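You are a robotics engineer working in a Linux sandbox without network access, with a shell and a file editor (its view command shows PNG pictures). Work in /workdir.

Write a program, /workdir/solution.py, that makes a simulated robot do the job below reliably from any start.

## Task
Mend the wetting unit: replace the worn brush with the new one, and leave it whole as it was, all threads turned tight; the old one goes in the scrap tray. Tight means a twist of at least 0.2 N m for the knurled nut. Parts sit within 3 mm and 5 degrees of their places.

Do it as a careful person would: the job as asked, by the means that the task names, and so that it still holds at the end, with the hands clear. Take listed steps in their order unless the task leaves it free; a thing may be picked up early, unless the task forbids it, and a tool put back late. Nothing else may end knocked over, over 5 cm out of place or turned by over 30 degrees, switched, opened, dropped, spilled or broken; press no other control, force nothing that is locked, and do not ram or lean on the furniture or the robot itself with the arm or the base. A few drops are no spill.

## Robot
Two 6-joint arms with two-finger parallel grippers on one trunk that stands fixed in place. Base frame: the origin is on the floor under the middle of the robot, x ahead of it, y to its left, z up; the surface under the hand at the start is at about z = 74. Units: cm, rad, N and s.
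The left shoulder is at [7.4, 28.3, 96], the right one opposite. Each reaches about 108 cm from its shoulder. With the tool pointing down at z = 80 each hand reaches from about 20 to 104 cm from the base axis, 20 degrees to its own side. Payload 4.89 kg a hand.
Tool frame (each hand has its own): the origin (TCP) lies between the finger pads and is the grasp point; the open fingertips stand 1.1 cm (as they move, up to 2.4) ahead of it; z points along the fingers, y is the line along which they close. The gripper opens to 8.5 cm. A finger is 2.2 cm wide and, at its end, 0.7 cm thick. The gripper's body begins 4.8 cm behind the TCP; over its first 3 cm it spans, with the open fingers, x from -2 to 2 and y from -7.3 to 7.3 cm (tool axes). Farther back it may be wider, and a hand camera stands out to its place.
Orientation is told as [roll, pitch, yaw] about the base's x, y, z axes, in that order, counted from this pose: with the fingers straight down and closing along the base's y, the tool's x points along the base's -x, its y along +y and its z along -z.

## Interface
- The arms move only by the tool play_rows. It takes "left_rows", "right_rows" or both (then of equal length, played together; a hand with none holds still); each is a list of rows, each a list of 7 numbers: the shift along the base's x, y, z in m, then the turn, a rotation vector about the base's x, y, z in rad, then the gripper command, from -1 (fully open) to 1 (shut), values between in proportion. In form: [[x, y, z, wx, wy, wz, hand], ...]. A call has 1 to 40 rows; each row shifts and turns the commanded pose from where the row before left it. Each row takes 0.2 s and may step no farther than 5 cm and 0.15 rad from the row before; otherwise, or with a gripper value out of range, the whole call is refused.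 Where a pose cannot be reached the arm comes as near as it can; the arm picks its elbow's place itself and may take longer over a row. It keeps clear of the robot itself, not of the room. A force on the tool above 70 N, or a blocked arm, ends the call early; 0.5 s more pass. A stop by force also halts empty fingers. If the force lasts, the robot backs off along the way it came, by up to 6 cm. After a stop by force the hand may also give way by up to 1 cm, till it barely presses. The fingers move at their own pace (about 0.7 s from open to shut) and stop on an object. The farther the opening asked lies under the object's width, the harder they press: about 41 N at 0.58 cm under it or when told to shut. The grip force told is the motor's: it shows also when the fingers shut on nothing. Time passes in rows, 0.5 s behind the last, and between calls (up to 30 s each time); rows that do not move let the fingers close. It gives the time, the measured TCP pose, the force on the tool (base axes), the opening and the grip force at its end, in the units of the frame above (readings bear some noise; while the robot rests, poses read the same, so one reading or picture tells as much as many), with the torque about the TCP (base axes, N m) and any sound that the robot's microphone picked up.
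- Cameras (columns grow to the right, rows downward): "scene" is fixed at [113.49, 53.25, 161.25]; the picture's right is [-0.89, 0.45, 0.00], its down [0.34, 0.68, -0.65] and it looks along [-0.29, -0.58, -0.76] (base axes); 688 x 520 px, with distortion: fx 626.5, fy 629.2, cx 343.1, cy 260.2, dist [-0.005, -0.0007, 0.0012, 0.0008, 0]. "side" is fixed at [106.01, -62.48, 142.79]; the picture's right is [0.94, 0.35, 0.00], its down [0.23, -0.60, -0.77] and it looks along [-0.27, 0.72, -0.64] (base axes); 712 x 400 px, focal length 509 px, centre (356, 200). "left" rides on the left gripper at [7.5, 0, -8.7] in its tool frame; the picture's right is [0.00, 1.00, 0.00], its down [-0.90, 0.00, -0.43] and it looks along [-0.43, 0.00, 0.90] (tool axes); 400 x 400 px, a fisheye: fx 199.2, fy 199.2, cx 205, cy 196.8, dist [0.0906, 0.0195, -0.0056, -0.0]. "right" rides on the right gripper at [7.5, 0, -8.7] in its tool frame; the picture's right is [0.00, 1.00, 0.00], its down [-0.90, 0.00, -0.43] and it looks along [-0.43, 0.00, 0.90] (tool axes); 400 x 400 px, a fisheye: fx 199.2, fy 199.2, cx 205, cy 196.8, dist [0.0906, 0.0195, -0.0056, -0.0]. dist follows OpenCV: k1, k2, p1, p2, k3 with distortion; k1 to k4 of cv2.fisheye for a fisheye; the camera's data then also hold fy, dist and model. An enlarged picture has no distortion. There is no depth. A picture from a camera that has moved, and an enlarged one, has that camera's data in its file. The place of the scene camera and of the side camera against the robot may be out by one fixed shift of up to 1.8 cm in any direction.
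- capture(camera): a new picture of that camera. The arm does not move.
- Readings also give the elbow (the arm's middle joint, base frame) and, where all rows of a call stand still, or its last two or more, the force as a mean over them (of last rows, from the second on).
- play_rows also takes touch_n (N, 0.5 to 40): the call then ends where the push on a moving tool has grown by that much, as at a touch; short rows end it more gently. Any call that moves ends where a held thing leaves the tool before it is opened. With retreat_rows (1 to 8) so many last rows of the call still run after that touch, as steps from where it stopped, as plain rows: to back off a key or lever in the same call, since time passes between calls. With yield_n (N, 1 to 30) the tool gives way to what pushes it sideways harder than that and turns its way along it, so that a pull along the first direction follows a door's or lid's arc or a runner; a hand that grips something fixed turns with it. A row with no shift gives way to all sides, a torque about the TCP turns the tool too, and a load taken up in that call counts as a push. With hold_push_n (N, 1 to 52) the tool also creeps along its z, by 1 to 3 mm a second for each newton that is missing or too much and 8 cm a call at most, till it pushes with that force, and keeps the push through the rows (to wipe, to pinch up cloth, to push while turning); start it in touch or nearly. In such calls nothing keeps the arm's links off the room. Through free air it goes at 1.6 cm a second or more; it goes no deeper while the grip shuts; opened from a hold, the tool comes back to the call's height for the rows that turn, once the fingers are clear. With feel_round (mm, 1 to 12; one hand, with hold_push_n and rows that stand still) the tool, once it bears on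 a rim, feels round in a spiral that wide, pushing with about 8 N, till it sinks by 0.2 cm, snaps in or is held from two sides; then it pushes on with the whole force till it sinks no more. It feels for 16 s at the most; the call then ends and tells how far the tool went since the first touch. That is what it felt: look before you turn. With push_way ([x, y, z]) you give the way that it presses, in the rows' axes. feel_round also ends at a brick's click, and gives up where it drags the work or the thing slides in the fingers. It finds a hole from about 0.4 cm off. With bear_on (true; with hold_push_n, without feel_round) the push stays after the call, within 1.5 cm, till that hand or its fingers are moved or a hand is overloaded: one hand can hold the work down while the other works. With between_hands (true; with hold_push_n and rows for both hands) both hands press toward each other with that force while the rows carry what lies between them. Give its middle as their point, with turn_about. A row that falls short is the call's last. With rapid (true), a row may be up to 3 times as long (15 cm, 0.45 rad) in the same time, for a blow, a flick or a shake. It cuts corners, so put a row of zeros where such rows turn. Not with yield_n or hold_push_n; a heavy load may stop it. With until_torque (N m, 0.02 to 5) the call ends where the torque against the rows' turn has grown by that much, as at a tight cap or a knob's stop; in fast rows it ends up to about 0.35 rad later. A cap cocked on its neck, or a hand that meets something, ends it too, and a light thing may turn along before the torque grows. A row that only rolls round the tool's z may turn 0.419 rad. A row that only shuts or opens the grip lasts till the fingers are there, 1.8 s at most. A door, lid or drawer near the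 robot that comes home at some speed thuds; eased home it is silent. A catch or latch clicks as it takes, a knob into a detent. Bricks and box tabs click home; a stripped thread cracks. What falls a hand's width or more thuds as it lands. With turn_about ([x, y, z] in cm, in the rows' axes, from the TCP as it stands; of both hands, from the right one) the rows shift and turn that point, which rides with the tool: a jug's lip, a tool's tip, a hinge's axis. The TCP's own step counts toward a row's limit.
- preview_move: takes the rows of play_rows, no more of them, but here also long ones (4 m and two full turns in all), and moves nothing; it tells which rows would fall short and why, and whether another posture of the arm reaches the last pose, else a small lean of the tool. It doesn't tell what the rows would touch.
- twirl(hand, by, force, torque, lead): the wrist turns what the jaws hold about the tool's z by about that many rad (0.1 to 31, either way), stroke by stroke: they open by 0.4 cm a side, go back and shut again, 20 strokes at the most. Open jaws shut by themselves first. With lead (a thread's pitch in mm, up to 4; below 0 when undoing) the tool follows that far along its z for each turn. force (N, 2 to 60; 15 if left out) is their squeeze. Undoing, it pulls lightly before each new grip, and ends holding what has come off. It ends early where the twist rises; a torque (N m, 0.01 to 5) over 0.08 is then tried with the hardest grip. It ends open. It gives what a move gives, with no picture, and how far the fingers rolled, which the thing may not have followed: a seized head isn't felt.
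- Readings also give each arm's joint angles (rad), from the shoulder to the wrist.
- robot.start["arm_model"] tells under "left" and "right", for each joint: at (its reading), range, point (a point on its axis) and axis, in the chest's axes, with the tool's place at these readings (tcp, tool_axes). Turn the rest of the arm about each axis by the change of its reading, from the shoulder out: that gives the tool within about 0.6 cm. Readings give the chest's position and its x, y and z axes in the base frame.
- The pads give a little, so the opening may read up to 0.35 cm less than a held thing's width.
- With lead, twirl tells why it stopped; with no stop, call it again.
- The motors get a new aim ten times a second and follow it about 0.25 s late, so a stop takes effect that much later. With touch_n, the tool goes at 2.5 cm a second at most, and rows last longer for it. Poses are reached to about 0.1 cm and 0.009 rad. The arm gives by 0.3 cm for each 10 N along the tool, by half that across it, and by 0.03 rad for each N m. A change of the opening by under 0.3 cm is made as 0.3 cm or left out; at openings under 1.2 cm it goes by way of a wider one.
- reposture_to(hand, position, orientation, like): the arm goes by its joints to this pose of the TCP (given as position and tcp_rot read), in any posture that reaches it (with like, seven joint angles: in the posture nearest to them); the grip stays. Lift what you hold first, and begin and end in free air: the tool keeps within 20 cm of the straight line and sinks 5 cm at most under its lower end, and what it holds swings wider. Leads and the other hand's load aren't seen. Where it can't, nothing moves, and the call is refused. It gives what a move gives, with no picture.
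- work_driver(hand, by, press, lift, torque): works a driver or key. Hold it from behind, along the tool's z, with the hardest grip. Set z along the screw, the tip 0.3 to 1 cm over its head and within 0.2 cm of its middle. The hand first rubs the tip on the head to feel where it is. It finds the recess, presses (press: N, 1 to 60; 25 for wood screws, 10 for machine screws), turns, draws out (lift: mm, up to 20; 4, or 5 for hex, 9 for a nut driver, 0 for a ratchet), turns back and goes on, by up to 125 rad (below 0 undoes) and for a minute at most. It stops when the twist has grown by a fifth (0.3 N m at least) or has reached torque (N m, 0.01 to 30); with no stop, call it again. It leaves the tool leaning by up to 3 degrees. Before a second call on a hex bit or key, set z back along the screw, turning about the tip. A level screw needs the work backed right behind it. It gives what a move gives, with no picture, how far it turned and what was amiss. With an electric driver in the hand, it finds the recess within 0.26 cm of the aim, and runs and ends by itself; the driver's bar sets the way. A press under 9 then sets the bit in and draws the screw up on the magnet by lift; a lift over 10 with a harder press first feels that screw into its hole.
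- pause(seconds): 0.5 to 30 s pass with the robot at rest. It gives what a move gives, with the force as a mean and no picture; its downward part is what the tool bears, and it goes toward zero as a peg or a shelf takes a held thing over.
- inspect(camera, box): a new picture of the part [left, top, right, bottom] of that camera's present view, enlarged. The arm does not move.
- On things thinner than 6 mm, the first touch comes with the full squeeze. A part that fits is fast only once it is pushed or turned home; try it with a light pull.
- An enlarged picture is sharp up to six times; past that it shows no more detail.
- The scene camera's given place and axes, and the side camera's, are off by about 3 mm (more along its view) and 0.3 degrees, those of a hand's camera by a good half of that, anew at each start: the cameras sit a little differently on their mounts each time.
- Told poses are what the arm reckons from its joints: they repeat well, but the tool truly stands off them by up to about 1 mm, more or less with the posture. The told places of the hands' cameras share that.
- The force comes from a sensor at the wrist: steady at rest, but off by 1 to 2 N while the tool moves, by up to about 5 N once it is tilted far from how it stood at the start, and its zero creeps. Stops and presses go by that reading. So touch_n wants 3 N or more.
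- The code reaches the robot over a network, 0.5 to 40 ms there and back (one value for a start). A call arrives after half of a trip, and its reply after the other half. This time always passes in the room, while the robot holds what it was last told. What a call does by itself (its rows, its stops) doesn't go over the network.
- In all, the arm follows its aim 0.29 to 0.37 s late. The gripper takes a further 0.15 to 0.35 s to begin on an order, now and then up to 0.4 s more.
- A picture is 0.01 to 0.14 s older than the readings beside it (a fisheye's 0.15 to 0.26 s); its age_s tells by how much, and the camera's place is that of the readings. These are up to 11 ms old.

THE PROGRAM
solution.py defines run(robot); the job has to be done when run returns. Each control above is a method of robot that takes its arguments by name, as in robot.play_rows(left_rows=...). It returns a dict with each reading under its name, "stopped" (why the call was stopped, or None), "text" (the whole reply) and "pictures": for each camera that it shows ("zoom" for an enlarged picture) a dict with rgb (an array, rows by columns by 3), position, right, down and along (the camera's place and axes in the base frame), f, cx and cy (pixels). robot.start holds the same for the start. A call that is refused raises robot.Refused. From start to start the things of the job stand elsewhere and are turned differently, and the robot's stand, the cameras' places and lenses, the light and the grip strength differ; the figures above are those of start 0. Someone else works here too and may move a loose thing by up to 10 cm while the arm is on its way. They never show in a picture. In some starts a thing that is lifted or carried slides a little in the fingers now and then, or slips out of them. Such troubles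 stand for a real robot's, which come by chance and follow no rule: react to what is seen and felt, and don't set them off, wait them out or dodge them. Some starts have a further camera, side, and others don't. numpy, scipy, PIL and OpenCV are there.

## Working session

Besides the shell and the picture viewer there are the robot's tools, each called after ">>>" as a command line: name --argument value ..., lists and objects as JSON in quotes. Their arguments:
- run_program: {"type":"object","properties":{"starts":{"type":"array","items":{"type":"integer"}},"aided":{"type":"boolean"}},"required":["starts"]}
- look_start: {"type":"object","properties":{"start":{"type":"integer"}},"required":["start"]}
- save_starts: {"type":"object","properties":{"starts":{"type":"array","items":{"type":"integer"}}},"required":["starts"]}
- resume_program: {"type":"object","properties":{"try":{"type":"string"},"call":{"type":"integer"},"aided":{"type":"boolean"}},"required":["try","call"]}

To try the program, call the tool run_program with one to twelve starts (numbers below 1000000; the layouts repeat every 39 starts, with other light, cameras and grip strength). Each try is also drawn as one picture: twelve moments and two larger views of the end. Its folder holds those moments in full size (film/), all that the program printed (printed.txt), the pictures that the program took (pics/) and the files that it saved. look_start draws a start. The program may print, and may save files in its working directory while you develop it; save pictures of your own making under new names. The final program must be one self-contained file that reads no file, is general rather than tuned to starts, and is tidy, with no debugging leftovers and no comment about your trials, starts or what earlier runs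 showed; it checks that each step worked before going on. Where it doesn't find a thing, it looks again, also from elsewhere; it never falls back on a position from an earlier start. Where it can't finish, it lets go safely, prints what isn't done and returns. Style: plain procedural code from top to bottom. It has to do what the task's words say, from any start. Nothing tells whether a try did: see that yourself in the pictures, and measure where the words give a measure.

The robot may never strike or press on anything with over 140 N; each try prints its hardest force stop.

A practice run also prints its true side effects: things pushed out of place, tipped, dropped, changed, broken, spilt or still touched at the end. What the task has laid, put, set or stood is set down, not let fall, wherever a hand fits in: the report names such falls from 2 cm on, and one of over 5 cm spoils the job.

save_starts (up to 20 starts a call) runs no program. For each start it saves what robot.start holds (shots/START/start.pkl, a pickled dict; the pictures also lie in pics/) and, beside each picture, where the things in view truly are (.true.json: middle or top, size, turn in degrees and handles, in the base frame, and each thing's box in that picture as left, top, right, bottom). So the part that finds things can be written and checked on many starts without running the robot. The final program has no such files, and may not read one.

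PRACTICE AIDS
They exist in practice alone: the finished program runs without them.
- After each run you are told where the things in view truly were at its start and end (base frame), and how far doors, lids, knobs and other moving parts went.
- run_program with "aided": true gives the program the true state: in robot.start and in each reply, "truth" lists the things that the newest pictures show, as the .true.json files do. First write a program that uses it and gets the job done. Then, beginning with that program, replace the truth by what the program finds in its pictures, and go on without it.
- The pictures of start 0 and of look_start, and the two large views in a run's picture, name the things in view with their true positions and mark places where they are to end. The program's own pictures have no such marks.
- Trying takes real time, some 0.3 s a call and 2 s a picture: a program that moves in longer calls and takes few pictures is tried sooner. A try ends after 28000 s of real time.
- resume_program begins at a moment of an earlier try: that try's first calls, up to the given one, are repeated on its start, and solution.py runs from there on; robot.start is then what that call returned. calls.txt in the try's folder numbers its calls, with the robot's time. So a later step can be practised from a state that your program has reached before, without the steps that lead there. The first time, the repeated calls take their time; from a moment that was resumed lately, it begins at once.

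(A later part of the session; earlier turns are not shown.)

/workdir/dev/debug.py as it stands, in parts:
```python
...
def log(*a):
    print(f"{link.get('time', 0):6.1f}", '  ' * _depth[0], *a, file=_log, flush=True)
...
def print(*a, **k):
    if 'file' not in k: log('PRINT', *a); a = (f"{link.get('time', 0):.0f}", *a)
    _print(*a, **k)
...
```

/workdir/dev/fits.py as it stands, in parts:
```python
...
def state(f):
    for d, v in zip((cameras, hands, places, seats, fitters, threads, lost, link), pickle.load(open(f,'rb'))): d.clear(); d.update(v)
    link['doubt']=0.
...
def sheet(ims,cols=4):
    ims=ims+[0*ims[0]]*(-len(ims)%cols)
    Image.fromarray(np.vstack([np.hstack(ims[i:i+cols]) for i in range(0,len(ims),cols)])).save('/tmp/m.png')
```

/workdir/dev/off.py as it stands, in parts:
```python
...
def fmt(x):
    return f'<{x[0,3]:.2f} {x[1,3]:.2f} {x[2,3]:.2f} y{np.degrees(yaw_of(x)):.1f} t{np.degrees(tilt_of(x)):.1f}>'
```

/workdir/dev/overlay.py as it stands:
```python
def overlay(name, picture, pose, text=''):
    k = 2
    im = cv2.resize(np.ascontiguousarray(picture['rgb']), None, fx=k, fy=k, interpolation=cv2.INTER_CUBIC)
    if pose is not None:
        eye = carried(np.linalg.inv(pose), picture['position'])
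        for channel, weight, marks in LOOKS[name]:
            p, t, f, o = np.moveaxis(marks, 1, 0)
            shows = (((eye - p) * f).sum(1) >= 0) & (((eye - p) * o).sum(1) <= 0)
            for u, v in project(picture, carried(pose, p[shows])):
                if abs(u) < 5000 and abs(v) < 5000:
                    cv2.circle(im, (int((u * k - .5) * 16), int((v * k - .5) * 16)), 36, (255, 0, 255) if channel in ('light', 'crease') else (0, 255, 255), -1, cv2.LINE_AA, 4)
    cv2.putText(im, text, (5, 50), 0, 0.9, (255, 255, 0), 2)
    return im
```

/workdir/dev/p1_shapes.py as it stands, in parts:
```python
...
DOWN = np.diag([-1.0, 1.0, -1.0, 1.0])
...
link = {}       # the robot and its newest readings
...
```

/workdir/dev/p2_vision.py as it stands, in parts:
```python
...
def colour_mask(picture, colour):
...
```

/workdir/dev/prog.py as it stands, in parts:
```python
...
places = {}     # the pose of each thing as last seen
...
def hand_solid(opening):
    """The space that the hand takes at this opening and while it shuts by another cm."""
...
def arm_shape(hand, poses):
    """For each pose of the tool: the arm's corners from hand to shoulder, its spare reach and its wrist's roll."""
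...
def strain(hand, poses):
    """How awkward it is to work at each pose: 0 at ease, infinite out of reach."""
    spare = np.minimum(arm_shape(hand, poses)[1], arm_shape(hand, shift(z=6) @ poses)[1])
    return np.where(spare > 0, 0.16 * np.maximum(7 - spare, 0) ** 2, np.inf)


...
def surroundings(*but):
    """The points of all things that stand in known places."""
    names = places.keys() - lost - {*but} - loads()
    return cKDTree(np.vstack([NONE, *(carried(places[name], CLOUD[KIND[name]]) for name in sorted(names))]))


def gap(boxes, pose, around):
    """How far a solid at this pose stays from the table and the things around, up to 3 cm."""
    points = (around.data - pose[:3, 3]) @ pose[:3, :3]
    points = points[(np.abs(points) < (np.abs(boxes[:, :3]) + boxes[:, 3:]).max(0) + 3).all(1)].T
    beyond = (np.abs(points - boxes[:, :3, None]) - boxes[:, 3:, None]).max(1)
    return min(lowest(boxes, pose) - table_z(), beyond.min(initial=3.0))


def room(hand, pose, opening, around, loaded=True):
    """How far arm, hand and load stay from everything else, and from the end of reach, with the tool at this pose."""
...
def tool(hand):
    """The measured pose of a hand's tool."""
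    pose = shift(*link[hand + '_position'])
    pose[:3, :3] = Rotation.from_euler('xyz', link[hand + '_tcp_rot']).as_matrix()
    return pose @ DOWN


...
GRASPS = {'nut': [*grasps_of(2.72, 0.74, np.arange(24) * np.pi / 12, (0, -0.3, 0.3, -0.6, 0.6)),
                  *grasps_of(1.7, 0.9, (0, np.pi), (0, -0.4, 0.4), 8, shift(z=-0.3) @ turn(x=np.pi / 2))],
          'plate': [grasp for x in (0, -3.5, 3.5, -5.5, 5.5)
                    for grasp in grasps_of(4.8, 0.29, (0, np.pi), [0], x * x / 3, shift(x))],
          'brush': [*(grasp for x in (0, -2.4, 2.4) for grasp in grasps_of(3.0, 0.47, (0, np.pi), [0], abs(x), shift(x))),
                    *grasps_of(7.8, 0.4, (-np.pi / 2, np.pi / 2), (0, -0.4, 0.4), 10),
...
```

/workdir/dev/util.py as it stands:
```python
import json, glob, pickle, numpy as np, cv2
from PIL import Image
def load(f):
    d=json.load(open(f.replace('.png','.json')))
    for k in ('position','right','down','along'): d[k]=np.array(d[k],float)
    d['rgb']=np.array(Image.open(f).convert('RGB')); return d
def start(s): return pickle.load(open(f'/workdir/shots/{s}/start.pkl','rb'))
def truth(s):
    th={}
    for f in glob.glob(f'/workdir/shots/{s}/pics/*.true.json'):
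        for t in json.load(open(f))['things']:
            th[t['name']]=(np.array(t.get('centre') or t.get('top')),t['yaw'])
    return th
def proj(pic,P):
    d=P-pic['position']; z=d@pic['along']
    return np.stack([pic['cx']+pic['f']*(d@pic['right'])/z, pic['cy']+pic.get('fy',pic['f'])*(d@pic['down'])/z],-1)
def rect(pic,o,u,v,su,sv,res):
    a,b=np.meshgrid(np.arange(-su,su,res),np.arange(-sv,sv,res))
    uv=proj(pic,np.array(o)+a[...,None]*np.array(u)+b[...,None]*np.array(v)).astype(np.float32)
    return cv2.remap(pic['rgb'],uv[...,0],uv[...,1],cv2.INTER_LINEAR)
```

```bash
cd /workdir && grep -n "" runs/017_start1/log.txt | sed -n '/ 27[0-9]\.[0-9]/,/ 332\./p' | cut -c1-190 | head -40; ls runs/017_start1/fit02[5-9].jpg runs/017_start1/fit03[01].jpg
```

```text
46: 271.9          fit#20 look_in_hand nut 2 0.64 <81.51 -2.64 76.51 y90.0 t0.2> d [ 0.   -0.11  0.  ] TRUE [81.5, -2.5, 76.1] y-86.0 t1
47: 271.9             alt  0.69[ 0.    0.   -0.16]t0.2 0.69[ 0.   -0.01 -0.14]t0.3 0.69[ 0.   -0.01 -0.14]t0.3
48: 276.4          play play right <81.59 -2.46 76.89 y90.0 t0.2> F [0.1, -1.1, 0.9] M [0.12, 0.01, 0.02] w 2.72  the force on the tool ch 
49: 279.3          fit#24 locate nut 2 0.77 <81.61 -2.52 75.17 y90.0 t0.0> d [0.08 0.   0.  ] TRUE [81.6, -2.4, 74.8] y-86.0 t0
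50: 279.3       -> True 
51: 279.3      put_aside @116 plate
52: 279.3        best_carry @117 plate [250] <89.04 -15.02 77.52 y90.1 t0.0>
53: 279.3         -> (right (3.60 <0.00 0.00 2.45 y180.0 t180.0> <0.00 0.00 2.45 y180.0 t180.0> 4.80) <79.04 7.48 74.52 y150.0 t0.0>) 
54: 279.3        pick @117 right plate (3.60 <0.00 0.00 2.45 y180.0 t180.0> <0.00 0.00 2.45 y180.0 t180.0> 4.80)
55: 282.6          fit#25 locate plate 0.72 <89.04 -15.06 77.52 y90.1 t0.0> d [ 0.01 -0.04  0.  ] TRUE [89.0, -15.0, 77.5] y90.0 t0
56: 292.2          play play right <89.86 -15.13 80.59 y89.9 t1.5> F [23.5, 0.2, 5.1] M [0.1, -0.48, 0.07] w 2.82  
57: 292.2  PRINT Trouble: the fingers did not get the plate
58: 293.8  play play right <89.90 -15.13 80.61 y89.9 t1.2> F [2.5, -0.1, -0.8] M [0.12, 0.19, -0.05] w 2.75  the force on the tool ch 
59: 297.2  mend @125
60: 297.2    find @125 plate
61: 305.1      spot_from_near @133 plate right [ 93.96 -33.85  76.52]
62: 317.1        fit#27 level plate 0.15 <90.70 -30.96 74.52 y95.3 t0.0> d [-3.26  2.89 -2.  ] TRUE [88.9, -15.0, 77.5] y90.0 t0
63: 317.1        fit#31 tumbled plate 0.40 <92.91 -35.08 83.36 y-151.0 t103.9> d [-1.05 -1.24  6.84] TRUE [88.9, -15.0, 77.5] y90.0 t0
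64: 317.1       -> True cpu 2.7
65: 317.1    open_unit @139
66: 317.1      put_aside @139 nut 1
67: 317.1       -> True 
68: 317.1      put_aside @139 nut 2
69: 317.1       -> True 
70: 317.1      put_aside @139 plate
71: 317.1       -> True 
72: 317.1      put_aside @139 nut 1
73: 317.1       -> True 
74: 317.1      put_aside @139 nut 2
75: 317.1       -> True 
76: 317.1    bring @140 worn brush [1056] False
77: 317.1      best_carry @140 worn brush [1056] <104.12 2.22 75.32 y-84.5 t0.0> None
78: 317.1       -> (left (25.00 <1.19 0.00 3.60 y180.0 t130.0> <1.19 0.00 3.60 y180.0 t130.0> 1.40) <104.12 2.22 75.32 y140.5 t0.0>) cpu 2.3
79: 317.1      pick @140 left worn brush (25.00 <1.19 0.00 3.60 y180.0 t130.0> <1.19 0.00 3.60 y180.0 t130.0> 1.40)
80: 331.8        play play left <89.01 -10.40 82.63 y90.0 t50.1> F [-1.8, -1.7, 1.7] M [0.28, -0.17, 0.22] w 2.4  
81: 331.8        fit#32 locate worn brush 0.36 <88.52 -15.67 76.12 y90.8 t0.0> d [-0.52 -0.65  0.  ] TRUE [89.1, -15.0, 77.5] y90.0 t0
82: 331.8  PRINT Trouble: the worn brush is not where it should be
83: 333.6  play play left <89.04 -8.14 84.50 y90.0 t50.1> F [-1.5, -2.1, 1.8] M [0.34, -0.14, 0.19] w 2.4  
84: 333.6  mend @144
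85: 333.6    find @144 worn brush
runs/017_start1/fit025.jpg
runs/017_start1/fit027.jpg
runs/017_start1/fit031.jpg
```

View /workdir/runs/017_start1/film.png

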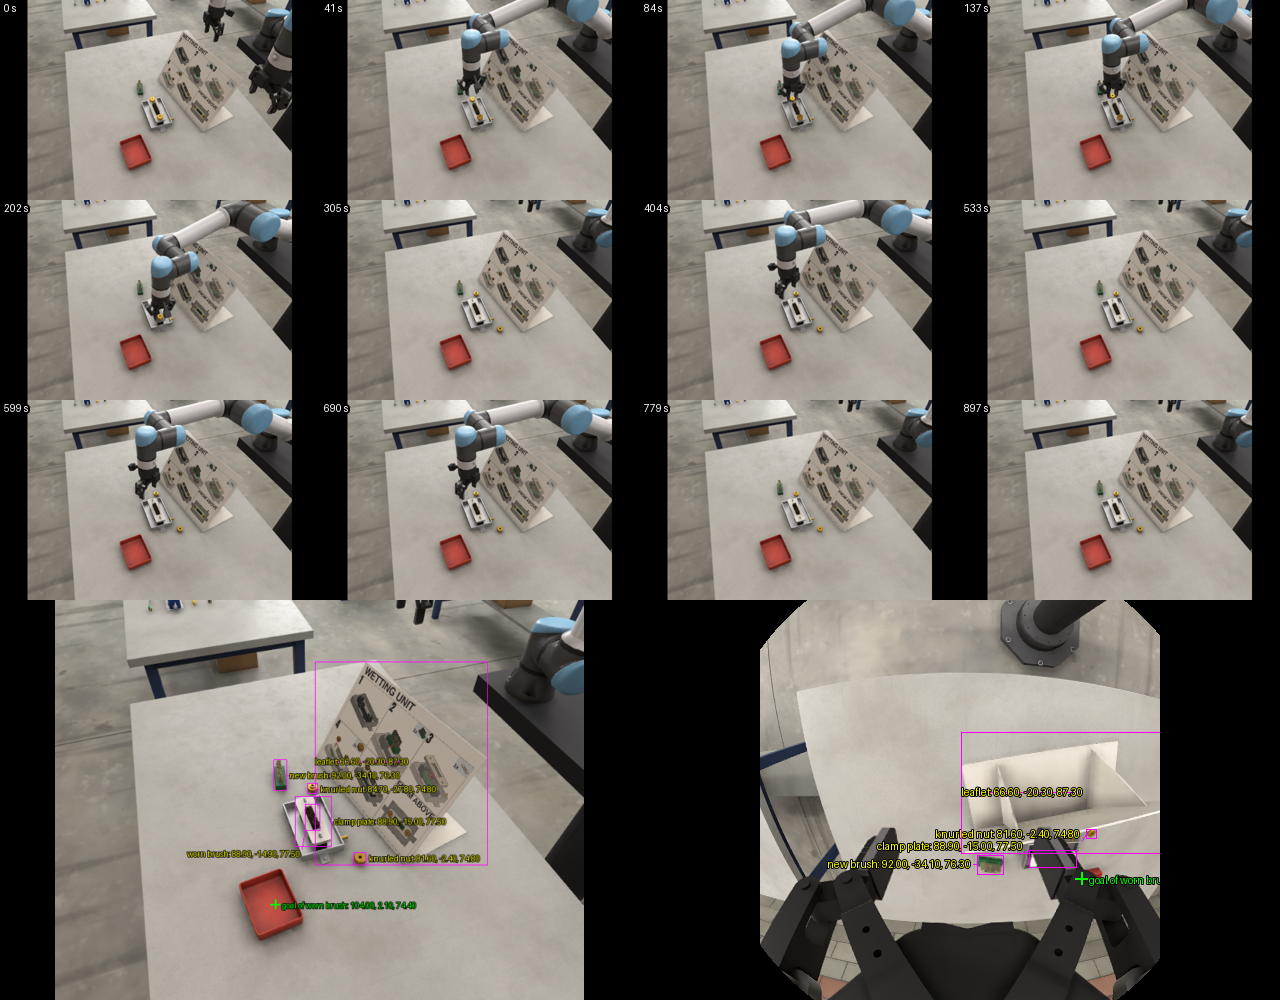

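```bash
cd /workdir && cat dev/fits.py dev/off.py; cat > /tmp/a.py <<'E'
import sys; sys.path.insert(0,'/workdir/dev')
from fits import *
import prog as P
from prog import *
state('/workdir/runs/017_start1/state0117.pkl')
print(fmt(places['leaflet']))
around=surroundings('plate')
for hand in hands:
  for c,pose,_,w in GRASPS['plate']:
    s=places['plate']@pose
    if s[2,2]<-.999 and abs(pose[0,3])<.1:
        (corners,),(reach,),_=arm_shape(hand,s[None])
        links=np.linspace(corners[:-1],corners[1:],14)
        print(hand,round(c,1),fmt(s),strain(hand,s[None]).round(1),round(room(hand,s,w+1,around,False),2),round(gap(hand_solid(w+1),s,around),2),(around.query(links)[0]-[4.2,4.5,4.5,4,5.5,5]).min(0).round(1))
E
python3 /tmp/a.py
```

```text
import sys,pickle; sys.path.insert(0,'/workdir/dev')
from off import *
exec(open('/workdir/dev/overlay.py').read())
class F: pass
TN={'nut 1': 'knurled nut', 'nut 2': 'knurled nut', 'plate': 'clamp plate', 'tray': 'scrap tray', 'both nuts': 'clamp plate'}
def fit(f):
    o=F(); o.f=f; o.who,o.name,o.pics,o.pose,o.spread,o.a,o.k,o.r,o.s,o.truth,o.places,o.lost,o.tools=pickle.load(open(f,'rb'))
    c=[t for t in o.truth or [] if t['name']==TN.get(o.name,o.name) and 'centre' in t]
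    o.true=min(c,key=lambda t: np.linalg.norm(np.array(t['centre'])-o.r[:3,3])) if c else None
    return o
def use(o):
    places.clear(); places.update(o.places); lost.clear(); lost.update(o.lost)
def state(f):
    for d, v in zip((cameras, hands, places, seats, fitters, threads, lost, link), pickle.load(open(f,'rb'))): d.clear(); d.update(v)
    link['doubt']=0.
def masked(p,name,pose,ch=None,size=370):
    q=dict(p); im=p['rgb'].copy()
    for c,col in zip(ch or (COLOUR[name][0],'bristles'),((255,0,0),(255,255,0))):
        m=cv2.medianBlur(colour_mask(p,c).astype(np.uint8),5); cs,_=cv2.findContours(m,cv2.RETR_LIST,cv2.CHAIN_APPROX_NONE); cv2.drawContours(im,cs,-1,col,1)
    q['rgb']=im; im=overlay(name,q,pose); return cv2.resize(im,(size,size),interpolation=cv2.INTER_AREA)
def sheet(ims,cols=4):
    ims=ims+[0*ims[0]]*(-len(ims)%cols)
    Image.fromarray(np.vstack([np.hstack(ims[i:i+cols]) for i in range(0,len(ims),cols)])).save('/tmp/m.png')
import sys; sys.path.insert(0,'/workdir/dev')
import numpy as np, json, glob, cv2
from util import *
import prog as P
from prog import *
def things(s):
    th={}
    for f in glob.glob(f'/workdir/shots/{s}/pics/*.true.json'):
        for t in json.load(open(f))['things']: th[t['name']]={'centre':t.get('top'),**t}
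    return th
def setup(s):
    for st in (link, cameras, hands, places, seats, fitters, threads, lost): st.clear()
    S=start(s); link.update(S, doubt=0.0)
    for hand in SIDE:
        base = link['chest position'] + np.array(link['arm_model'][hand]['point'][0]) @ link['chest axes']
        hands[hand] = {'base': base, 'aim': home(hand), 'opening': WIDE, 'load': None}
    th=things(s)
    c=th['clamp plate']; assemble_at(level(*c['centre'][:2],74,np.radians(c['yaw'])))
    c=th['new brush']; places['new brush']=level(*c['centre'][:2],74.9,np.radians(c['yaw']))
    c=th['scrap tray']; places['tray']=level(*c['centre'][:2],75.5,np.radians(c['yaw']))
    if 'leaflet' in th and th['leaflet']['centre'][2]>80:
        c=th['leaflet']; places['leaflet']=level(*c['centre'][:2],74,np.radians(c['yaw']))
    hand=nearest_hand(places['unit'])
    fitters.update({name: nearest_hand(seat) if name in NUTS else hand for name, seat in seats.items()})
def fmt(x):
    return f'<{x[0,3]:.2f} {x[1,3]:.2f} {x[2,3]:.2f} y{np.degrees(yaw_of(x)):.1f} t{np.degrees(tilt_of(x)):.1f}>'
<66.84 -20.74 74.02 y100.1 t0.0>
right 0.0 <89.04 -15.02 79.37 y-89.9 t180.0> [1.9] 0.9 0.9 [14.5 12.2 12.   2.7 16.5 17. ]
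right 1.8 <89.04 -15.02 79.67 y-89.9 t180.0> [2.] 0.9 0.9 [14.8 12.3 12.2  2.9 16.6 17.1]
right 3.6 <89.04 -15.02 79.97 y-89.9 t180.0> [2.] 0.9 0.9 [15.1 12.5 12.3  3.1 16.7 17.2]
right 0.0 <89.04 -15.02 79.37 y90.1 t180.0> [1.9] 0.9 0.9 [14.5 12.2 12.   2.7 16.5 17. ]
right 1.8 <89.04 -15.02 79.67 y90.1 t180.0> [2.] 0.9 0.9 [14.8 12.3 12.2  2.9 16.6 17.1]
right 3.6 <89.04 -15.02 79.97 y90.1 t180.0> [2.] 0.9 0.9 [15.1 12.5 12.3  3.1 16.7 17.2]
left 0.0 <89.04 -15.02 79.37 y-89.9 t180.0> [inf] -16.3 0.9 [14.5 13.9 13.9  9.2 11.4 11.9]
left 1.8 <89.04 -15.02 79.67 y-89.9 t180.0> [inf] -16.36 0.9 [14.8 14.1 14.1  9.3 11.4 11.9]
left 3.6 <89.04 -15.02 79.97 y-89.9 t180.0> [inf] -16.41 0.9 [15.1 14.2 14.2  9.4 11.4 11.9]
left 0.0 <89.04 -15.02 79.37 y90.1 t180.0> [inf] -16.3 0.9 [14.5 13.9 13.9  9.2 11.4 11.9]
left 1.8 <89.04 -15.02 79.67 y90.1 t180.0> [inf] -16.36 0.9 [14.8 14.1 14.1  9.3 11.4 11.9]
left 3.6 <89.04 -15.02 79.97 y90.1 t180.0> [inf] -16.41 0.9 [15.1 14.2 14.2  9.4 11.4 11.9]
```

```bash
cd /workdir && sed -n '124,136p' runs/017_start1/calls.txt | cut -c1-100; ls runs/017_start1/pics | grep png | sed -n '30,50p' | tr '\n' ' '; head -5 runs/017_start1/log.txt
```

```text
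124 295.2 s play_rows
125 297.2 s play_rows
126 300.3 s play_rows
127 300.3 s capture
128 303.8 s play_rows
129 305.1 s play_rows
130 305.1 s capture
131 305.1 s capture
132 305.1 s capture
133 305.1 s capture
134 309.4 s play_rows
135 309.4 s inspect
136 313.2 s play_rows
040_zoom.png 083_scene.png 089_right.png 091_zoom.png 094_zoom.png 096_zoom.png 099_zoom.png 136_scene.png 139_zoom.png 144_zoom.png 145_scene.png 147_zoom.png 156_right.png 159_scene.png 160_side.png 161_right.png 162_left.png 164_zoom.png 166_zoom.png 168_zoom.png 169_scene.png    7.2  scene white [146. 142. 135.] at [109.28  45.88 156.32]
   7.2  side white [190. 181. 168.] at [137.24 -50.71 156.38]
   7.2  fit#1 set_up_camera fingertips 0.86 <54.96 -41.83 112.33 y179.9 t179.9> d [0.02 0.18 0.29] 
   7.2  right white [189. 184. 173.] at [ 7.52 -0.1  -8.44]
   7.2  fit#2 set_up_camera fingertips 0.85 <55.12 41.95 111.92 y-179.9 t179.9> d [ 0.11 -0.05 -0.08] 
```

```bash
cd /workdir && cat > /tmp/a.py <<'E'
import sys; sys.path.insert(0,'/workdir/dev')
from fits import *
ims=[]
for f,w in (('156_right',[189,184,173]),('159_scene',[146,142,135]),('160_side',[190,181,168])):
    im=np.array(Image.open(f'runs/017_start1/pics/{f}.png').convert('RGB'))
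    p={'rgb':im,'white':np.array(w)}
    m=colour_mask(p,'pale'); q=im.copy(); q[m]=(255,0,0)
    h,wd=q.shape[:2]; q=q[:,(wd-h)//2:(wd+h)//2]
    ims.append(cv2.resize(q,(400,400)))
sheet(ims,3)
E
python3 /tmp/a.py
```

```text
(no output)
```

View /tmp/m.png

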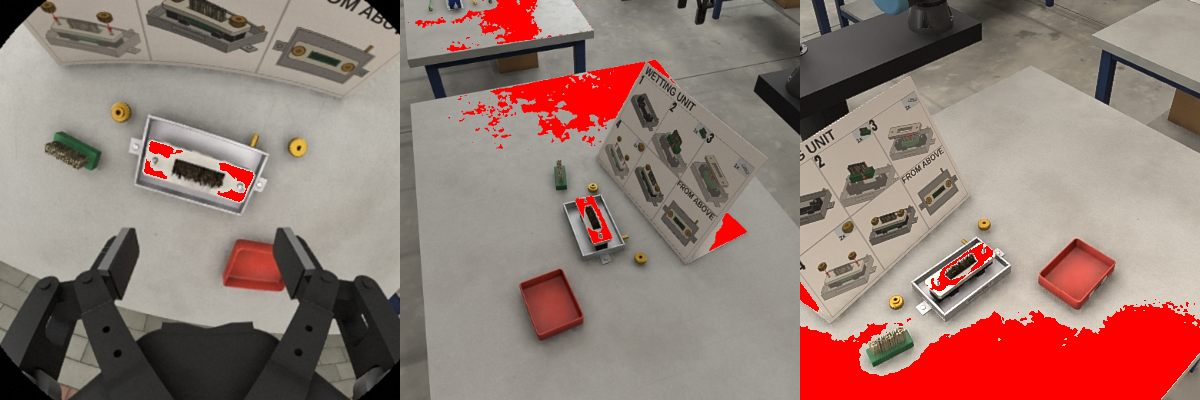

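```bash
cd /workdir && cat > lg.py <<'E'
import sys,re
run,a,b=sys.argv[1],float(sys.argv[2]),float(sys.argv[3])
pat=sys.argv[4] if len(sys.argv)>4 else '.'
for l in open(f'/workdir/runs/{run}/log.txt'):
    try: t=float(l[:6])
    except: continue
    if a<=t<=b and re.search(pat,l) and not re.search(r'-> True|put_aside|open_unit',l):
        l=re.sub(r' +',' ',l.strip()); l=l.replace('play play ','').replace('the force on the tool ch','touch'); print(l[:170])
E
python3 lg.py 017_start14 808 870; echo; python3 lg.py 017_start14 595 705 'play|look_in|put|locate'
```

```text
808.5 fit#119 locate nut 1 0.81 <78.95 -5.83 79.08 y90.0 t0.0> d [-0.04 -0.08 -0.06] TRUE [79.0, -5.8, 78.9] y-123.0 t0
808.5 PRINT The nut 1 is tight at 0.39 N m.
808.5 bring @353 nut 2 [12] True
808.5 best_carry @353 nut 2 [12] <79.02 5.83 79.76 y90.0 t0.0> left
808.5 -> None cpu 14.8
808.5 best_carry @353 nut 2 [1392] <79.05 9.23 77.25 y57.9 t89.9>
808.5 -> None cpu 20.9
808.5 best_carry @353 nut 2 [710] <79.05 9.23 77.25 y57.9 t89.9>
808.5 -> None cpu 18.9
808.5 best_carry @353 nut 2 [1392] <79.05 9.23 77.25 y57.9 t89.9>
808.5 -> (left (3.60 <-0.00 -0.00 -2.25 y90.0 t0.0> <-0.00 -0.00 -2.25 y90.0 t0.0> 2.72) <74.00 14.97 74.54 y30.0 t180.0>) cpu 1.5
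808.5 pick @353 left nut 2 (3.60 <-0.00 -0.00 -2.25 y90.0 t0.0> <-0.00 -0.00 -2.25 y90.0 t0.0> 2.72)
846.5 fit#120 locate nut 2 0.61 <79.06 12.41 74.75 y25.6 t174.5> d [-0.01 -0.23 0. ] TRUE [79.1, 12.7, 74.8] y82.0 t180
854.0 put @360 left nut 2 <74.00 14.97 74.54 y30.0 t180.0> [2]
858.1 fit#121 look_in_hand nut 2 0.59 <74.02 14.91 75.84 y29.7 t179.9> d [ 0.01 -0.03 0. ] TRUE [73.9, 15.1, 75.9] y86.0 t174
858.1 alt 0.61[-0.06 0.1 -0.19]t179.9 0.61[-0.05 0.09 -0.18]t179.7 0.61[-0.05 0.09 -0.18]t179.7
862.0 left <73.99 15.00 77.20 y119.7 t0.1> F [-0.9, -0.8, -0.1] M [0.13, -0.12, 0.0] w 2.73 touch
863.4 fit#125 look_in_hand nut 2 0.58 <74.02 15.03 75.77 y29.7 t179.9> d [ 0. -0. 0.] TRUE [73.9, 15.2, 75.9] y86.0 t174
863.4 alt 0.61[-0.07 0.13 -0.2 ]t179.9 0.61[-0.07 0.13 -0.19]t179.8 0.61[-0.07 0.13 -0.19]t179.8
867.5 left <74.10 15.04 77.19 y119.7 t0.1> F [-0.7, -1.0, -0.1] M [0.16, -0.12, -0.01] w 2.73 touch
869.0 PRINT Trouble: the nut 2 does not go down into its place
869.0 mend @370
869.0 best_carry @370 nut 2 [1696] <74.08 15.03 75.74 y29.7 t179.9>
869.0 best_carry @370 nut 2 [866] <74.08 15.03 75.74 y29.7 t179.9>
869.0 best_carry @370 nut 2 [1696] <74.08 15.03 75.74 y29.7 t179.9>
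869.0 -> (left (0.00 <0.00 0.00 -2.33 y90.0 t0.0> <0.00 0.00 -2.33 y90.0 t0.0> 2.73) <74.00 14.97 74.54 y30.0 t180.0>)
869.0 put @370 left nut 2 <74.00 14.97 74.54 y30.0 t180.0> [2]

595.0 put @257 left plate <79.00 -0.03 77.49 y90.0 t0.0> [21]
598.6 fit#80 look_in_hand plate 0.53 <79.01 -0.03 81.47 y90.1 t0.3> d [ 0. -0.04 -0. ] TRUE [79.0, -0.1, 81.5] y90.0 t3
608.2 left <78.98 -3.48 79.86 y90.1 t2.9> F [-0.7, -1.1, -0.4] M [0.17, -0.13, -0.04] w 4.8 touch
610.9 fit#84 look_in_hand plate 0.59 <78.98 -0.04 81.55 y90.1 t0.3> d [-0. 0.02 0. ] TRUE [79.0, -0.1, 81.6] y90.0 t2
620.3 left <79.09 -3.55 79.90 y90.0 t4.3> F [-1.1, -1.0, -1.7] M [0.16, -0.04, -0.04] w 4.8 touch
622.9 fit#88 look_in_hand plate 0.81 <79.13 -0.02 81.48 y90.1 t0.1> d [ 0. -0. -0.] TRUE [79.1, 0.0, 81.6] y90.0 t0
633.3 left <78.95 -3.46 79.53 y90.1 t4.6> F [-0.3, -0.7, -0.9] M [0.03, -0.06, -0.02] w 4.8 touch
636.2 fit#92 locate plate 0.81 <78.94 0.00 77.49 y90.1 t0.0> d [-0.06 0.03 0. ] TRUE [79.0, 0.1, 77.5] y90.0 t0
644.2 fit#93 locate nut 1 0.78 <78.96 -15.12 75.14 y90.0 t0.0> d [ 0. -0.07 0. ] TRUE [79.0, -15.1, 74.8] y-94.0 t0
651.4 put @279 right nut 1 <78.99 -5.75 79.76 y90.0 t0.0> [21]
654.6 fit#94 look_in_hand nut 1 0.70 <78.95 -5.79 81.52 y90.2 t0.3> d [ 0. -0.02 0. ] TRUE [79.0, -5.7, 81.2] y-94.0 t1
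659.0 right <79.01 -5.83 82.21 y90.2 t0.4> F [0.6, -1.7, -1.2] M [0.1, 0.14, -0.02] w 2.73 touch
660.6 fit#98 look_in_hand nut 1 0.71 <79.03 -5.75 81.53 y90.2 t0.3> d [ 0. -0. 0.] TRUE [79.0, -5.7, 81.3] y-94.0 t1
664.8 right <79.11 -5.87 82.25 y90.2 t0.3> F [-0.1, -1.3, -0.4] M [0.13, 0.13, -0.01] w 2.73 touch
666.5 fit#102 look_in_hand nut 1 0.71 <79.15 -5.84 81.56 y90.2 t0.3> d [ 0. -0. 0.] TRUE [79.1, -5.8, 81.3] y-94.0 t1
670.6 right <78.90 -5.70 82.31 y90.2 t0.3> F [0.6, -0.4, -0.9] M [0.06, 0.1, -0.02] w 2.73 touch
672.1 fit#106 look_in_hand nut 1 0.71 <78.86 -5.67 81.45 y90.2 t0.3> d [-0. 0. -0.] TRUE [78.9, -5.6, 81.2] y-94.0 t1
676.3 right <79.03 -5.86 82.15 y90.2 t0.3> F [0.0, -0.6, -1.0] M [0.04, 0.1, -0.01] w 2.73 touch
678.0 fit#110 look_in_hand nut 1 0.70 <79.02 -5.82 81.50 y90.2 t0.3> d [ 0. -0. 0.] TRUE [79.0, -5.8, 81.2] y-94.0 t1
682.2 right <78.96 -5.80 82.21 y90.2 t0.3> F [0.6, -1.0, -1.3] M [0.05, 0.09, 0.01] w 2.73 touch
683.9 fit#114 look_in_hand nut 1 0.70 <78.90 -5.65 81.48 y90.2 t0.3> d [-0. 0. -0.] TRUE [78.9, -5.6, 81.2] y-94.0 t1
689.2 right <78.97 -5.92 81.53 y90.2 t0.3> F [0.6, -0.5, -0.7] M [0.07, 0.1, -0.01] w 2.67 touch
692.2 fit#118 locate nut 1 0.81 <78.98 -5.88 79.76 y90.0 t0.0> d [-0.01 -0.13 0. ] TRUE [79.0, -5.8, 79.5] y-94.0 t0
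```

```bash
cd /workdir && python3 lg.py 017_start18 0 40 'measure_unit'; python3 lg.py 017_start18 387 440 | head -24;  python3 lg.py 017_start18 440 579 'play'| cut -c1-45 | tr '\n' ' '; python3 lg.py 017_start18 579 625 'locate|look_in|play|pick|put'
```

```text
15.5 fit#3 measure_unit both nuts 0.80 <79.00 -14.93 79.05 y90.3 t0.0> d [-0.02 -0. -0.1 ] TRUE [79.0, -15.0, 77.5] y90.0 t0
18.7 fit#4 measure_unit both nuts 0.70 <79.06 -14.95 79.17 y90.2 t0.0> d [ 0.06 -0.02 0.12] TRUE [79.0, -15.0, 77.5] y90.0 t0
25.1 fit#5 measure_unit both nuts 0.70 <79.04 -14.90 79.16 y90.2 t0.0> d [0.04 0.03 0.11] TRUE [79.0, -15.0, 77.5] y90.0 t0
29.2 fit#6 measure_unit both nuts 0.76 <79.15 -16.26 79.17 y90.5 t0.0> d [-0.28 -0.32 0. ] TRUE [79.0, -15.0, 77.5] y90.0 t0
29.2 fit#7 measure_unit both nuts 0.87 <78.89 -14.07 79.17 y89.9 t0.0> d [-0.03 0.03 0. ] TRUE [79.0, -15.0, 77.5] y90.0 t0
387.7 fit#41 level new brush 0.65 <88.11 -37.96 74.92 y101.9 t0.0> d [ 0.93 0.22 -1.24] TRUE [88.1, -38.0, 76.3] y102.0 t0
387.7 fit#45 tumbled new brush 0.69 <88.11 -37.98 74.89 y-77.9 t2.7> d [ 0.93 0.21 -1.27] TRUE [88.1, -38.0, 76.3] y102.0 t0
387.7 -> None cpu 4.4
387.7 bring @171 new brush [2] True
387.7 best_carry @171 new brush [2] <79.05 -14.93 76.12 y90.2 t0.0> right
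387.7 -> (right (0.00 <0.00 0.00 1.90 y180.0 t180.0> <0.00 0.00 1.90 y180.0 t180.0> 3.00) <79.05 -14.93 76.12 y90.2 t0.0>)
387.7 pick @171 right new brush (0.00 <0.00 0.00 1.90 y180.0 t180.0> <0.00 0.00 1.90 y180.0 t180.0> 3.00)
393.6 fit#46 locate new brush 0.80 <88.18 -38.00 74.92 y102.2 t0.0> d [ 0.07 -0.04 0. ] TRUE [88.1, -38.0, 76.3] y102.0 t0
401.1 put @177 right new brush <79.05 -14.93 76.12 y90.2 t0.0> [21]
407.5 fit#47 look_in_hand new brush 0.82 <78.99 -15.03 78.89 y90.0 t0.2> d [ 0. -0.03 0. ] TRUE [79.0, -15.0, 80.3] y90.0 t0
407.5 alt 0.82[ 0. -0.03 -0.02]t0.2 0.85[-0. -0.04 0.06]t1.3 0.85[-0. -0.05 0.06]t1.3
413.0 right <78.98 -14.95 79.15 y90.0 t0.3> F [-0.6, -0.5, 1.2] M [0.16, -0.07, 0.0] w 3.0 touch
414.9 fit#51 look_in_hand new brush 0.64 <79.00 -15.01 78.84 y90.0 t0.2> d [ 0. -0.09 0. ] TRUE [79.0, -14.9, 79.9] y90.0 t0
414.9 alt 0.81[ 0. -0.02 -0.34]t0.2 0.85[ 0. -0.01 -0.32]t1.5 0.85[ 0. -0.01 -0.32]t1.5
420.9 right <79.13 -14.92 79.15 y90.0 t0.3> F [-0.4, 0.2, 0.0] M [0.01, -0.06, 0.01] w 3.0 touch
422.8 fit#55 look_in_hand new brush 0.81 <79.16 -14.91 78.83 y90.0 t0.2> d [ 0. -0. 0.] TRUE [79.1, -14.9, 80.2] y90.0 t0
422.8 alt 0.81[ 0. 0. -0.01]t0.2 0.84[-0. 0. 0.01]t1.8 0.84[-0. 0. 0.01]t1.8
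428.9 right <78.99 -14.88 79.13 y90.0 t0.3> F [-0.6, 0.1, 0.5] M [0.07, -0.06, 0.0] w 3.0 touch
430.8 fit#59 look_in_hand new brush 0.80 <78.97 -14.87 78.87 y90.0 t0.2> d [-0. 0.03 0. ] TRUE [78.9, -14.8, 80.3] y90.0 t0
430.8 alt 0.82[ 0. 0.03 -0.08]t0.2 0.85[-0. 0.01 0.01]t1.6 0.85[ 0. 0.02 -0.01]t1.6
437.2 right <79.14 -15.00 79.15 y90.0 t0.3> F [-0.6, 0.0, 0.9] M [0.04, -0.13, 0.0] w 3.0 touch
439.3 fit#63 look_in_hand new brush 0.82 <79.14 -15.02 78.80 y90.0 t0.2> d [ 0. -0.03 0. ] TRUE [79.1, -15.0, 80.2] y90.0 t0
439.3 alt 0.82[ 0. -0.01 -0.02]t0.2 0.85[-0. -0.02 0. ]t1.7 0.85[-0. -0.02 0. ]t1.6
445.6 right <79.05 -14.84 79.16 y90.0 t0.3> F 454.1 right <79.02 -15.12 79.09 y90.0 t0.2> F 462.4 right <79.13 -14.83 79.16 y90.0 t0.3> F 470.5 right <78.94 -14.95 79.15 y90.0 t0.3> F 478.9 right <79.28 -14.92 79.12 y90.0 t0.3> F 487.2 right <79.12 -14.67 79.15 y90.0 t0.3> F 495.3 right <78.84 -14.85 79.13 y90.0 t0.3> F 503.5 right <79.02 -15.14 79.11 y90.1 t0.3> F 512.0 right <79.29 -14.98 79.12 y90.0 t0.3> F 520.4 right <79.17 -14.74 79.12 y90.0 t0.3> F 528.8 right <78.86 -14.81 79.12 y90.0 t0.3> F 536.9 right <78.87 -15.08 79.14 y90.0 t0.3> F 545.1 right <79.18 -15.09 79.13 y90.0 t0.3> F 553.4 right <79.28 -14.76 79.12 y90.0 t0.3> F 561.5 right <79.02 -14.75 79.12 y90.0 t0.3> F 569.9 right <78.89 -14.88 79.14 y90.0 t0.3> F 578.3 right <79.07 -15.19 79.09 y90.0 t0.3> F 580.4 put @263 right new brush <91.55 -19.93 74.92 y90.0 t0.0> [2]
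586.4 fit#131 look_in_hand new brush 0.58 <91.50 -19.94 76.24 y90.1 t0.3> d [ 0. -0.11 0. ] TRUE [91.5, -19.8, 77.2] y90.0 t1
591.0 right <91.56 -20.04 77.74 y90.1 t2.2> F [-0.7, 0.1, 0.6] M [0.0, -0.11, 0.02] w 3.0 touch
594.0 fit#135 locate new brush 0.78 <91.58 -19.97 74.92 y90.1 t0.0> d [ 0.03 -0.04 0. ] TRUE [91.5, -20.0, 76.3] y90.0 t0
594.0 pick @272 right new brush (0.00 <0.00 0.00 1.90 y180.0 t180.0> <0.00 0.00 1.90 y180.0 t180.0> 3.00)
595.5 fit#136 locate new brush 0.80 <91.55 -19.96 74.92 y90.1 t0.0> d [-0.03 0.01 0. ] TRUE [91.5, -20.0, 76.3] y90.0 t0
603.0 put @278 right new brush <79.05 -14.93 76.12 y90.2 t0.0> [21]
608.1 fit#137 look_in_hand new brush 0.82 <78.96 -14.95 78.87 y90.0 t0.3> d [-0. 0.04 -0. ] TRUE [78.9, -15.0, 80.3] y90.0 t0
616.0 right <79.05 -14.95 78.01 y90.0 t0.3> F [-0.6, -0.1, 0.5] M [0.04, -0.14, 0.04] w 3.0 touch
619.1 fit#141 locate new brush 0.75 <79.06 -14.93 76.12 y89.9 t0.0> d [ 0.01 -0. 0. ] TRUE [79.0, -15.0, 77.5] y90.0 t0
619.1 pick @286 right plate (0.00 <0.00 0.00 1.85 y180.0 t180.0> <0.00 0.00 1.85 y180.0 t180.0> 4.80)
622.1 fit#142 locate plate 0.92 <66.58 -14.99 74.52 y90.1 t0.0> d [-0.02 -0.02 0. ] TRUE [66.5, -15.0, 74.5] y90.0 t0
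```

```bash
cd /workdir && grep -l feel_round -r dev runs/*/*.py runs/*/*.txt 2>/dev/null | head; ls runs/016_start1 | grep -v -E 'fit|state'; python3 lg.py 017_start6 400 530 | cut -c1-150 | grep -v -E 'best_carry|alt|mend' | head -40
```

```text
calls.txt
film
film.png
log.txt
pics
printed.txt
solution.py
400.9 fit#49 level new brush 0.33 <74.24 -22.54 74.97 y9.0 t0.0> d [ 0.25 0.23 -1.6 ] TRUE [74.0, -21.6, 75.3] y9.0 t105
400.9 fit#53 tumbled new brush 0.76 <74.25 -22.84 75.66 y8.5 t105.6> d [ 0.26 -0.08 -0.91] TRUE [74.0, -21.6, 75.3] y9.0 t105
400.9 -> None cpu 4.4
400.9 bring @185 new brush [2] True
400.9 -> (right (10.00 <-0.00 0.96 -0.17 y-90.0 t80.0> <-0.00 0.96 -0.17 y-90.0 t80.0> 7.80) <71.47 -29.89 75.57 y180.0 t90.0>)
400.9 pick @185 right new brush (10.00 <-0.00 0.96 -0.17 y-90.0 t80.0> <-0.00 0.96 -0.17 y-90.0 t80.0> 7.80)
410.0 fit#54 locate new brush 0.85 <74.19 -22.84 75.66 y-171.5 t105.6> d [-0.06 -0. 0. ] TRUE [74.0, -21.6, 75.3] y9.0 t105
419.8 put @191 right new brush <71.47 -29.89 75.57 y180.0 t90.0> [2]
424.1 fit#55 look_in_hand new brush 0.73 <71.52 -29.92 76.90 y-180.0 t90.0> d [ 0. -0.02 -0. ] TRUE [71.5, -28.6, 76.9] y0.0 t90
429.1 right <71.44 -29.92 76.48 y90.2 t10.0> F [-0.5, 0.5, 1.6] M [-0.11, -0.15, 0.02] w 7.81 touch
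432.1 fit#59 locate new brush 0.71 <71.41 -29.92 75.57 y-179.3 t90.0> d [-0.06 -0.03 0. ] TRUE [71.4, -28.5, 75.5] y0.0 t90
432.1 -> (right (13.06 <0.00 0.90 0.98 y-90.0 t120.0> <0.00 0.90 0.98 y-90.0 t120.0> 7.80) <73.97 -27.39 74.97 y120.0 t0.0>) cpu 2.4
432.1 pick @199 right new brush (13.06 <0.00 0.90 0.98 y-90.0 t120.0> <0.00 0.90 0.98 y-90.0 t120.0> 7.80)
443.4 fit#60 locate new brush 0.52 <71.31 -29.62 75.57 y179.2 t90.0> d [-0.09 0.3 0. ] TRUE [71.4, -28.5, 75.5] y0.0 t90
451.8 put @205 right new brush <73.97 -27.39 74.97 y120.0 t0.0> [2]
458.8 right <73.13 -27.90 80.04 y-150.6 t60.0> F [1.0, 4.6, 0.2] M [-0.38, 0.1, -0.39] w 7.81
461.1 right <73.13 -27.91 77.31 y-150.6 t60.0> F [1.2, 4.3, -0.8] M [-0.29, 0.02, -0.34] w 7.81
461.1 fit#61 look_in_hand new brush 0.49 <73.90 -27.46 76.31 y119.9 t0.3> d [0. 0. 0.01] TRUE [73.9, -27.5, 77.4] y-60.0 t1
462.8 right <73.12 -27.89 77.18 y-150.6 t60.0> F [1.5, 4.4, -0.9] M [-0.29, 0.02, -0.34] w 7.81
466.3 TROUBLE in play stopped in row 11 (right hand): the arm was blocked (forearm on something outside); the commanded pose is now the measured one
466.3 right <73.22 -27.99 78.03 y-150.0 t60.3> F [0.5, 5.0, -1.6] M [-0.29, -0.13, -0.5] w 7.81 the arm was blocked (for
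466.3 PRINT Trouble: stopped in row 11 (right hand): the arm was blocked (forearm on something outside); the commanded pose is now the measured one
466.3 -> (right (0.00 <-0.00 0.96 1.27 y-90.0 t120.0> <-0.00 0.96 1.27 y-90.0 t120.0> 7.81) <73.97 -27.39 74.97 y120.0 t0.0>)
466.3 put @210 right new brush <73.97 -27.39 74.97 y120.0 t0.0> [2]
467.9 right <73.09 -27.89 80.26 y-150.5 t59.8> F [1.1, 3.6, -1.8] M [-0.19, -0.09, -0.3] w 7.81
470.3 right <73.12 -27.90 77.52 y-150.4 t59.8> F [0.3, 5.2, -1.2] M [-0.34, -0.11, -0.48] w 7.81
470.3 fit#65 look_in_hand new brush 0.56 <73.95 -27.42 76.25 y119.8 t0.2> d [0. 0. 0.] TRUE [73.9, -27.5, 77.6] y-60.0 t1
471.9 right <73.13 -27.89 77.10 y-150.5 t59.8> F [0.6, 4.7, -1.2] M [-0.3, -0.08, -0.43] w 7.81
476.0 TROUBLE in play stopped in row 12 (right hand): the arm was blocked (forearm on something outside); the commanded pose is now the measured one
476.0 right <73.24 -27.94 77.97 y-149.8 t60.1> F [1.0, 4.9, -1.3] M [-0.32, -0.06, -0.45] w 7.81 the arm was blocked (for
476.0 PRINT Trouble: stopped in row 12 (right hand): the arm was blocked (forearm on something outside); the commanded pose is now the measured one
476.0 -> (right (0.00 <0.00 0.96 1.27 y-90.0 t120.0> <0.00 0.96 1.27 y-90.0 t120.0> 7.81) <73.97 -27.39 74.97 y120.0 t0.0>)
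476.0 put @215 right new brush <73.97 -27.39 74.97 y120.0 t0.0> [2]
477.6 right <73.17 -27.88 80.18 y-150.0 t60.0> F [1.5, 4.3, -1.3] M [-0.27, -0.02, -0.37] w 7.81
479.9 right <73.19 -27.89 77.51 y-150.0 t60.0> F [0.4, 4.7, -0.7] M [-0.33, -0.04, -0.44] w 7.81
479.9 fit#69 look_in_hand new brush 0.56 <74.02 -27.40 76.24 y120.2 t0.1> d [-0. -0. -0.] TRUE [74.0, -27.5, 77.6] y-60.0 t1
481.6 right <73.18 -27.87 77.08 y-150.0 t60.0> F [0.6, 4.3, -1.4] M [-0.27, -0.08, -0.38] w 7.81
485.2 TROUBLE in play stopped in row 12 (right hand): the arm was blocked (forearm on something outside); the commanded pose is now the measured one
485.2 right <73.22 -28.01 78.02 y-149.4 t60.4> F [0.8, 4.6, -1.4] M [-0.27, -0.09, -0.44] w 7.81 the arm was blocked (for
485.2 PRINT Trouble: stopped in row 12 (right hand): the arm was blocked (forearm on something outside); the commanded pose is now the measured one
```

```bash
cd /workdir && cat > /tmp/a.py <<'E'
import sys; sys.path.insert(0,'/workdir/dev')
from fits import *
for n in (210,215,323):
    state(f'/workdir/runs/017_start6/state0{n}.pkl')
    t=tool('right'); print(fmt(t@DOWN), t[:3,2].round(2), link['right_joint angles'], link['right_elbow'])
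    c,r,roll=arm_shape('right',t[None]); print(c[0].round(1).tolist(),r,roll)
    links=np.linspace(c[0][:-1],c[0][1:],14); print(surroundings().query(links)[0].min(0).round(1))
print(fmt(places['leaflet']))
E
python3 /tmp/a.py; python3 lg.py 017_start6 600 742 'play|pick|put|TROUBLE|look_in|locate' | cut -c1-140
```

```text
<73.22 -27.99 78.03 y-150.0 t60.3> [ 0.75  0.43 -0.49] [-0.204, 0.951, 0.0, 2.021, 3.894, 0.96, 2.728] [40.02, -48.3, 120.69]
[[58.7, -36.3, 87.5], [55.0, -38.4, 90.0], [49.0, -37.2, 82.0], [46.3, -50.3, 82.0], [39.9, -49.0, 120.7], [42.6, -35.9, 120.7], [8.7, -28.9, 96.0]] [1.49925167] [-2.72793116]
[14.9 16.8 17.  28.4 25.2 24. ]
<73.24 -27.94 77.97 y-149.8 t60.1> [ 0.75  0.43 -0.5 ] [-0.201, 0.951, 0.0, 2.021, 3.89, 0.965, 2.726] [40.0, -48.2, 120.7]
[[58.8, -36.2, 87.5], [55.0, -38.3, 90.0], [49.1, -37.1, 82.1], [46.4, -50.2, 82.1], [39.9, -48.9, 120.7], [42.6, -35.8, 120.7], [8.7, -28.9, 96.0]] [1.56836071] [-2.72654698]
[14.8 16.7 16.9 28.3 25.2 24. ]
<73.21 -27.67 77.27 y30.4 t59.5> [ 0.74  0.43 -0.51] [-0.197, 0.96, 0.0, 2.016, 3.88, 0.965, -0.424] [40.29, -48.1, 120.39]
[[58.9, -36.0, 87.0], [55.2, -38.1, 89.6], [49.1, -36.9, 81.7], [46.5, -50.1, 81.7], [40.2, -48.8, 120.4], [42.8, -35.7, 120.4], [8.6, -28.9, 96.0]] [1.75883533] [0.42339958]
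[14.6 16.6 16.6 28.1 24.8 23.7]
<55.53 0.66 74.07 y94.3 t0.0>
600.8 fit#102 locate new brush 0.65 <71.63 -27.71 75.57 y-0.7 t90.0> d [ 0.17 -0.31 0. ] TRUE [71.6, -29.2, 75.3] y180.0 t105
600.8 pick @276 right new brush (13.06 <0.00 0.72 1.12 y-90.0 t130.0> <0.00 0.72 1.12 y-90.0 t130.0> 7.80)
612.8 fit#103 locate new brush 0.49 <71.40 -27.00 75.57 y-0.1 t90.0> d [-0.23 0.71 0. ] TRUE [71.6, -29.2, 75.3] y180.0 t105
620.9 right <71.48 -28.02 77.45 y89.9 t39.7> F [-1.2, 1.8, -0.1] M [-0.25, -0.12, -0.12] w 7.81
620.9 put @282 right new brush <73.97 -27.39 74.97 y120.0 t0.0> [2]
627.1 TROUBLE in play the new brush slipped from the fingers
627.1 right <72.70 -27.77 81.19 y-71.2 t42.3> F [0.8, 3.4, -0.2] M [-0.35, 0.04, -0.17] w 4.31 the held thing left the
634.6 right <72.66 -27.75 76.51 y-71.2 t42.3> F [0.8, 3.9, 0.7] M [-0.37, -0.01, -0.19] w 0.0 touch
635.9 right <72.67 -27.75 76.61 y-71.1 t42.3> F [0.5, 3.7, 2.2] M [-0.3, -0.06, -0.16] w 0.99
638.7 right <68.80 -31.54 82.42 y-71.2 t42.3> F [0.3, 4.0, -0.6] M [-0.37, -0.05, -0.25] w 0.99
655.2 pick @295 right new brush (13.06 <0.00 0.90 0.98 y-90.0 t120.0> <0.00 0.90 0.98 y-90.0 t120.0> 7.80)
669.8 fit#110 locate new brush 0.50 <77.25 -22.89 75.60 y-159.9 t90.6> d [-0.05 0.39 0. ] TRUE [76.7, -22.0, 75.5] y23.0 t90
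679.0 put @301 right new brush <73.97 -27.39 74.97 y120.0 t0.0> [2]
684.5 TROUBLE in play the new brush slipped from the fingers
684.5 right <73.12 -27.94 101.90 y-149.8 t59.6> F [0.6, 4.2, -0.9] M [-0.24, -0.13, -0.4] w 3.67 the held thing left the
703.2 pick @311 right new brush (14.86 <-0.00 -0.70 1.46 y-90.0 t140.0> <-0.00 -0.70 1.46 y-90.0 t140.0> 7.80)
719.0 right <73.90 -37.14 78.07 y-88.9 t63.7> F [-0.8, 2.3, 2.4] M [-0.48, -0.05, -0.11] w 8.51
719.0 fit#117 locate new brush 0.59 <73.80 -31.51 75.65 y-178.5 t103.4> d [0.06 0.1 0. ] TRUE [73.8, -33.1, 75.3] y2.0 t105
720.5 right <73.87 -36.63 77.84 y-88.9 t63.7> F [-0.9, 2.2, 2.3] M [-0.44, -0.08, -0.12] w 8.51
723.2 right <73.84 -32.94 75.92 y-88.9 t63.7> F [-1.0, 3.0, 2.3] M [-0.51, -0.08, -0.12] w 8.51
727.6 put @317 right new brush <73.97 -27.39 74.97 y-60.0 t0.0> [2]
734.4 right <73.46 -27.70 80.26 y29.9 t40.3> F [0.9, 2.8, -1.7] M [-0.23, -0.05, -0.13] w 7.81
736.8 right <73.49 -27.70 77.58 y29.9 t40.3> F [0.8, 3.6, -1.2] M [-0.35, -0.02, -0.21] w 7.81
736.8 fit#118 look_in_hand new brush 0.54 <74.08 -27.35 76.26 y-59.9 t0.4> d [0.03 0.02 0.03] TRUE [74.0, -27.5, 77.7] y120.0 t2
738.8 right <73.28 -27.70 77.80 y30.0 t60.5> F [2.9, 8.9, 15.5] M [-1.05, 1.09, -0.62] w 7.81
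739.5 right <73.25 -27.75 77.66 y29.6 t60.5> F [1.2, 4.5, 3.8] M [-0.37, 0.21, -0.32] w 7.81 touch
740.9 TROUBLE in play stopped in row 4 (right hand): the force on the tool passed its limit at 70 N (the readings are from after the stop); 
740.9 right <73.21 -27.67 77.27 y30.4 t59.5> F [1.8, 6.4, -1.1] M [-0.36, 0.0, -0.46] w 7.81 the force on the tool pa
740.9 put @323 right new brush <73.97 -27.39 75.57 y150.0 t90.0> [2]
```

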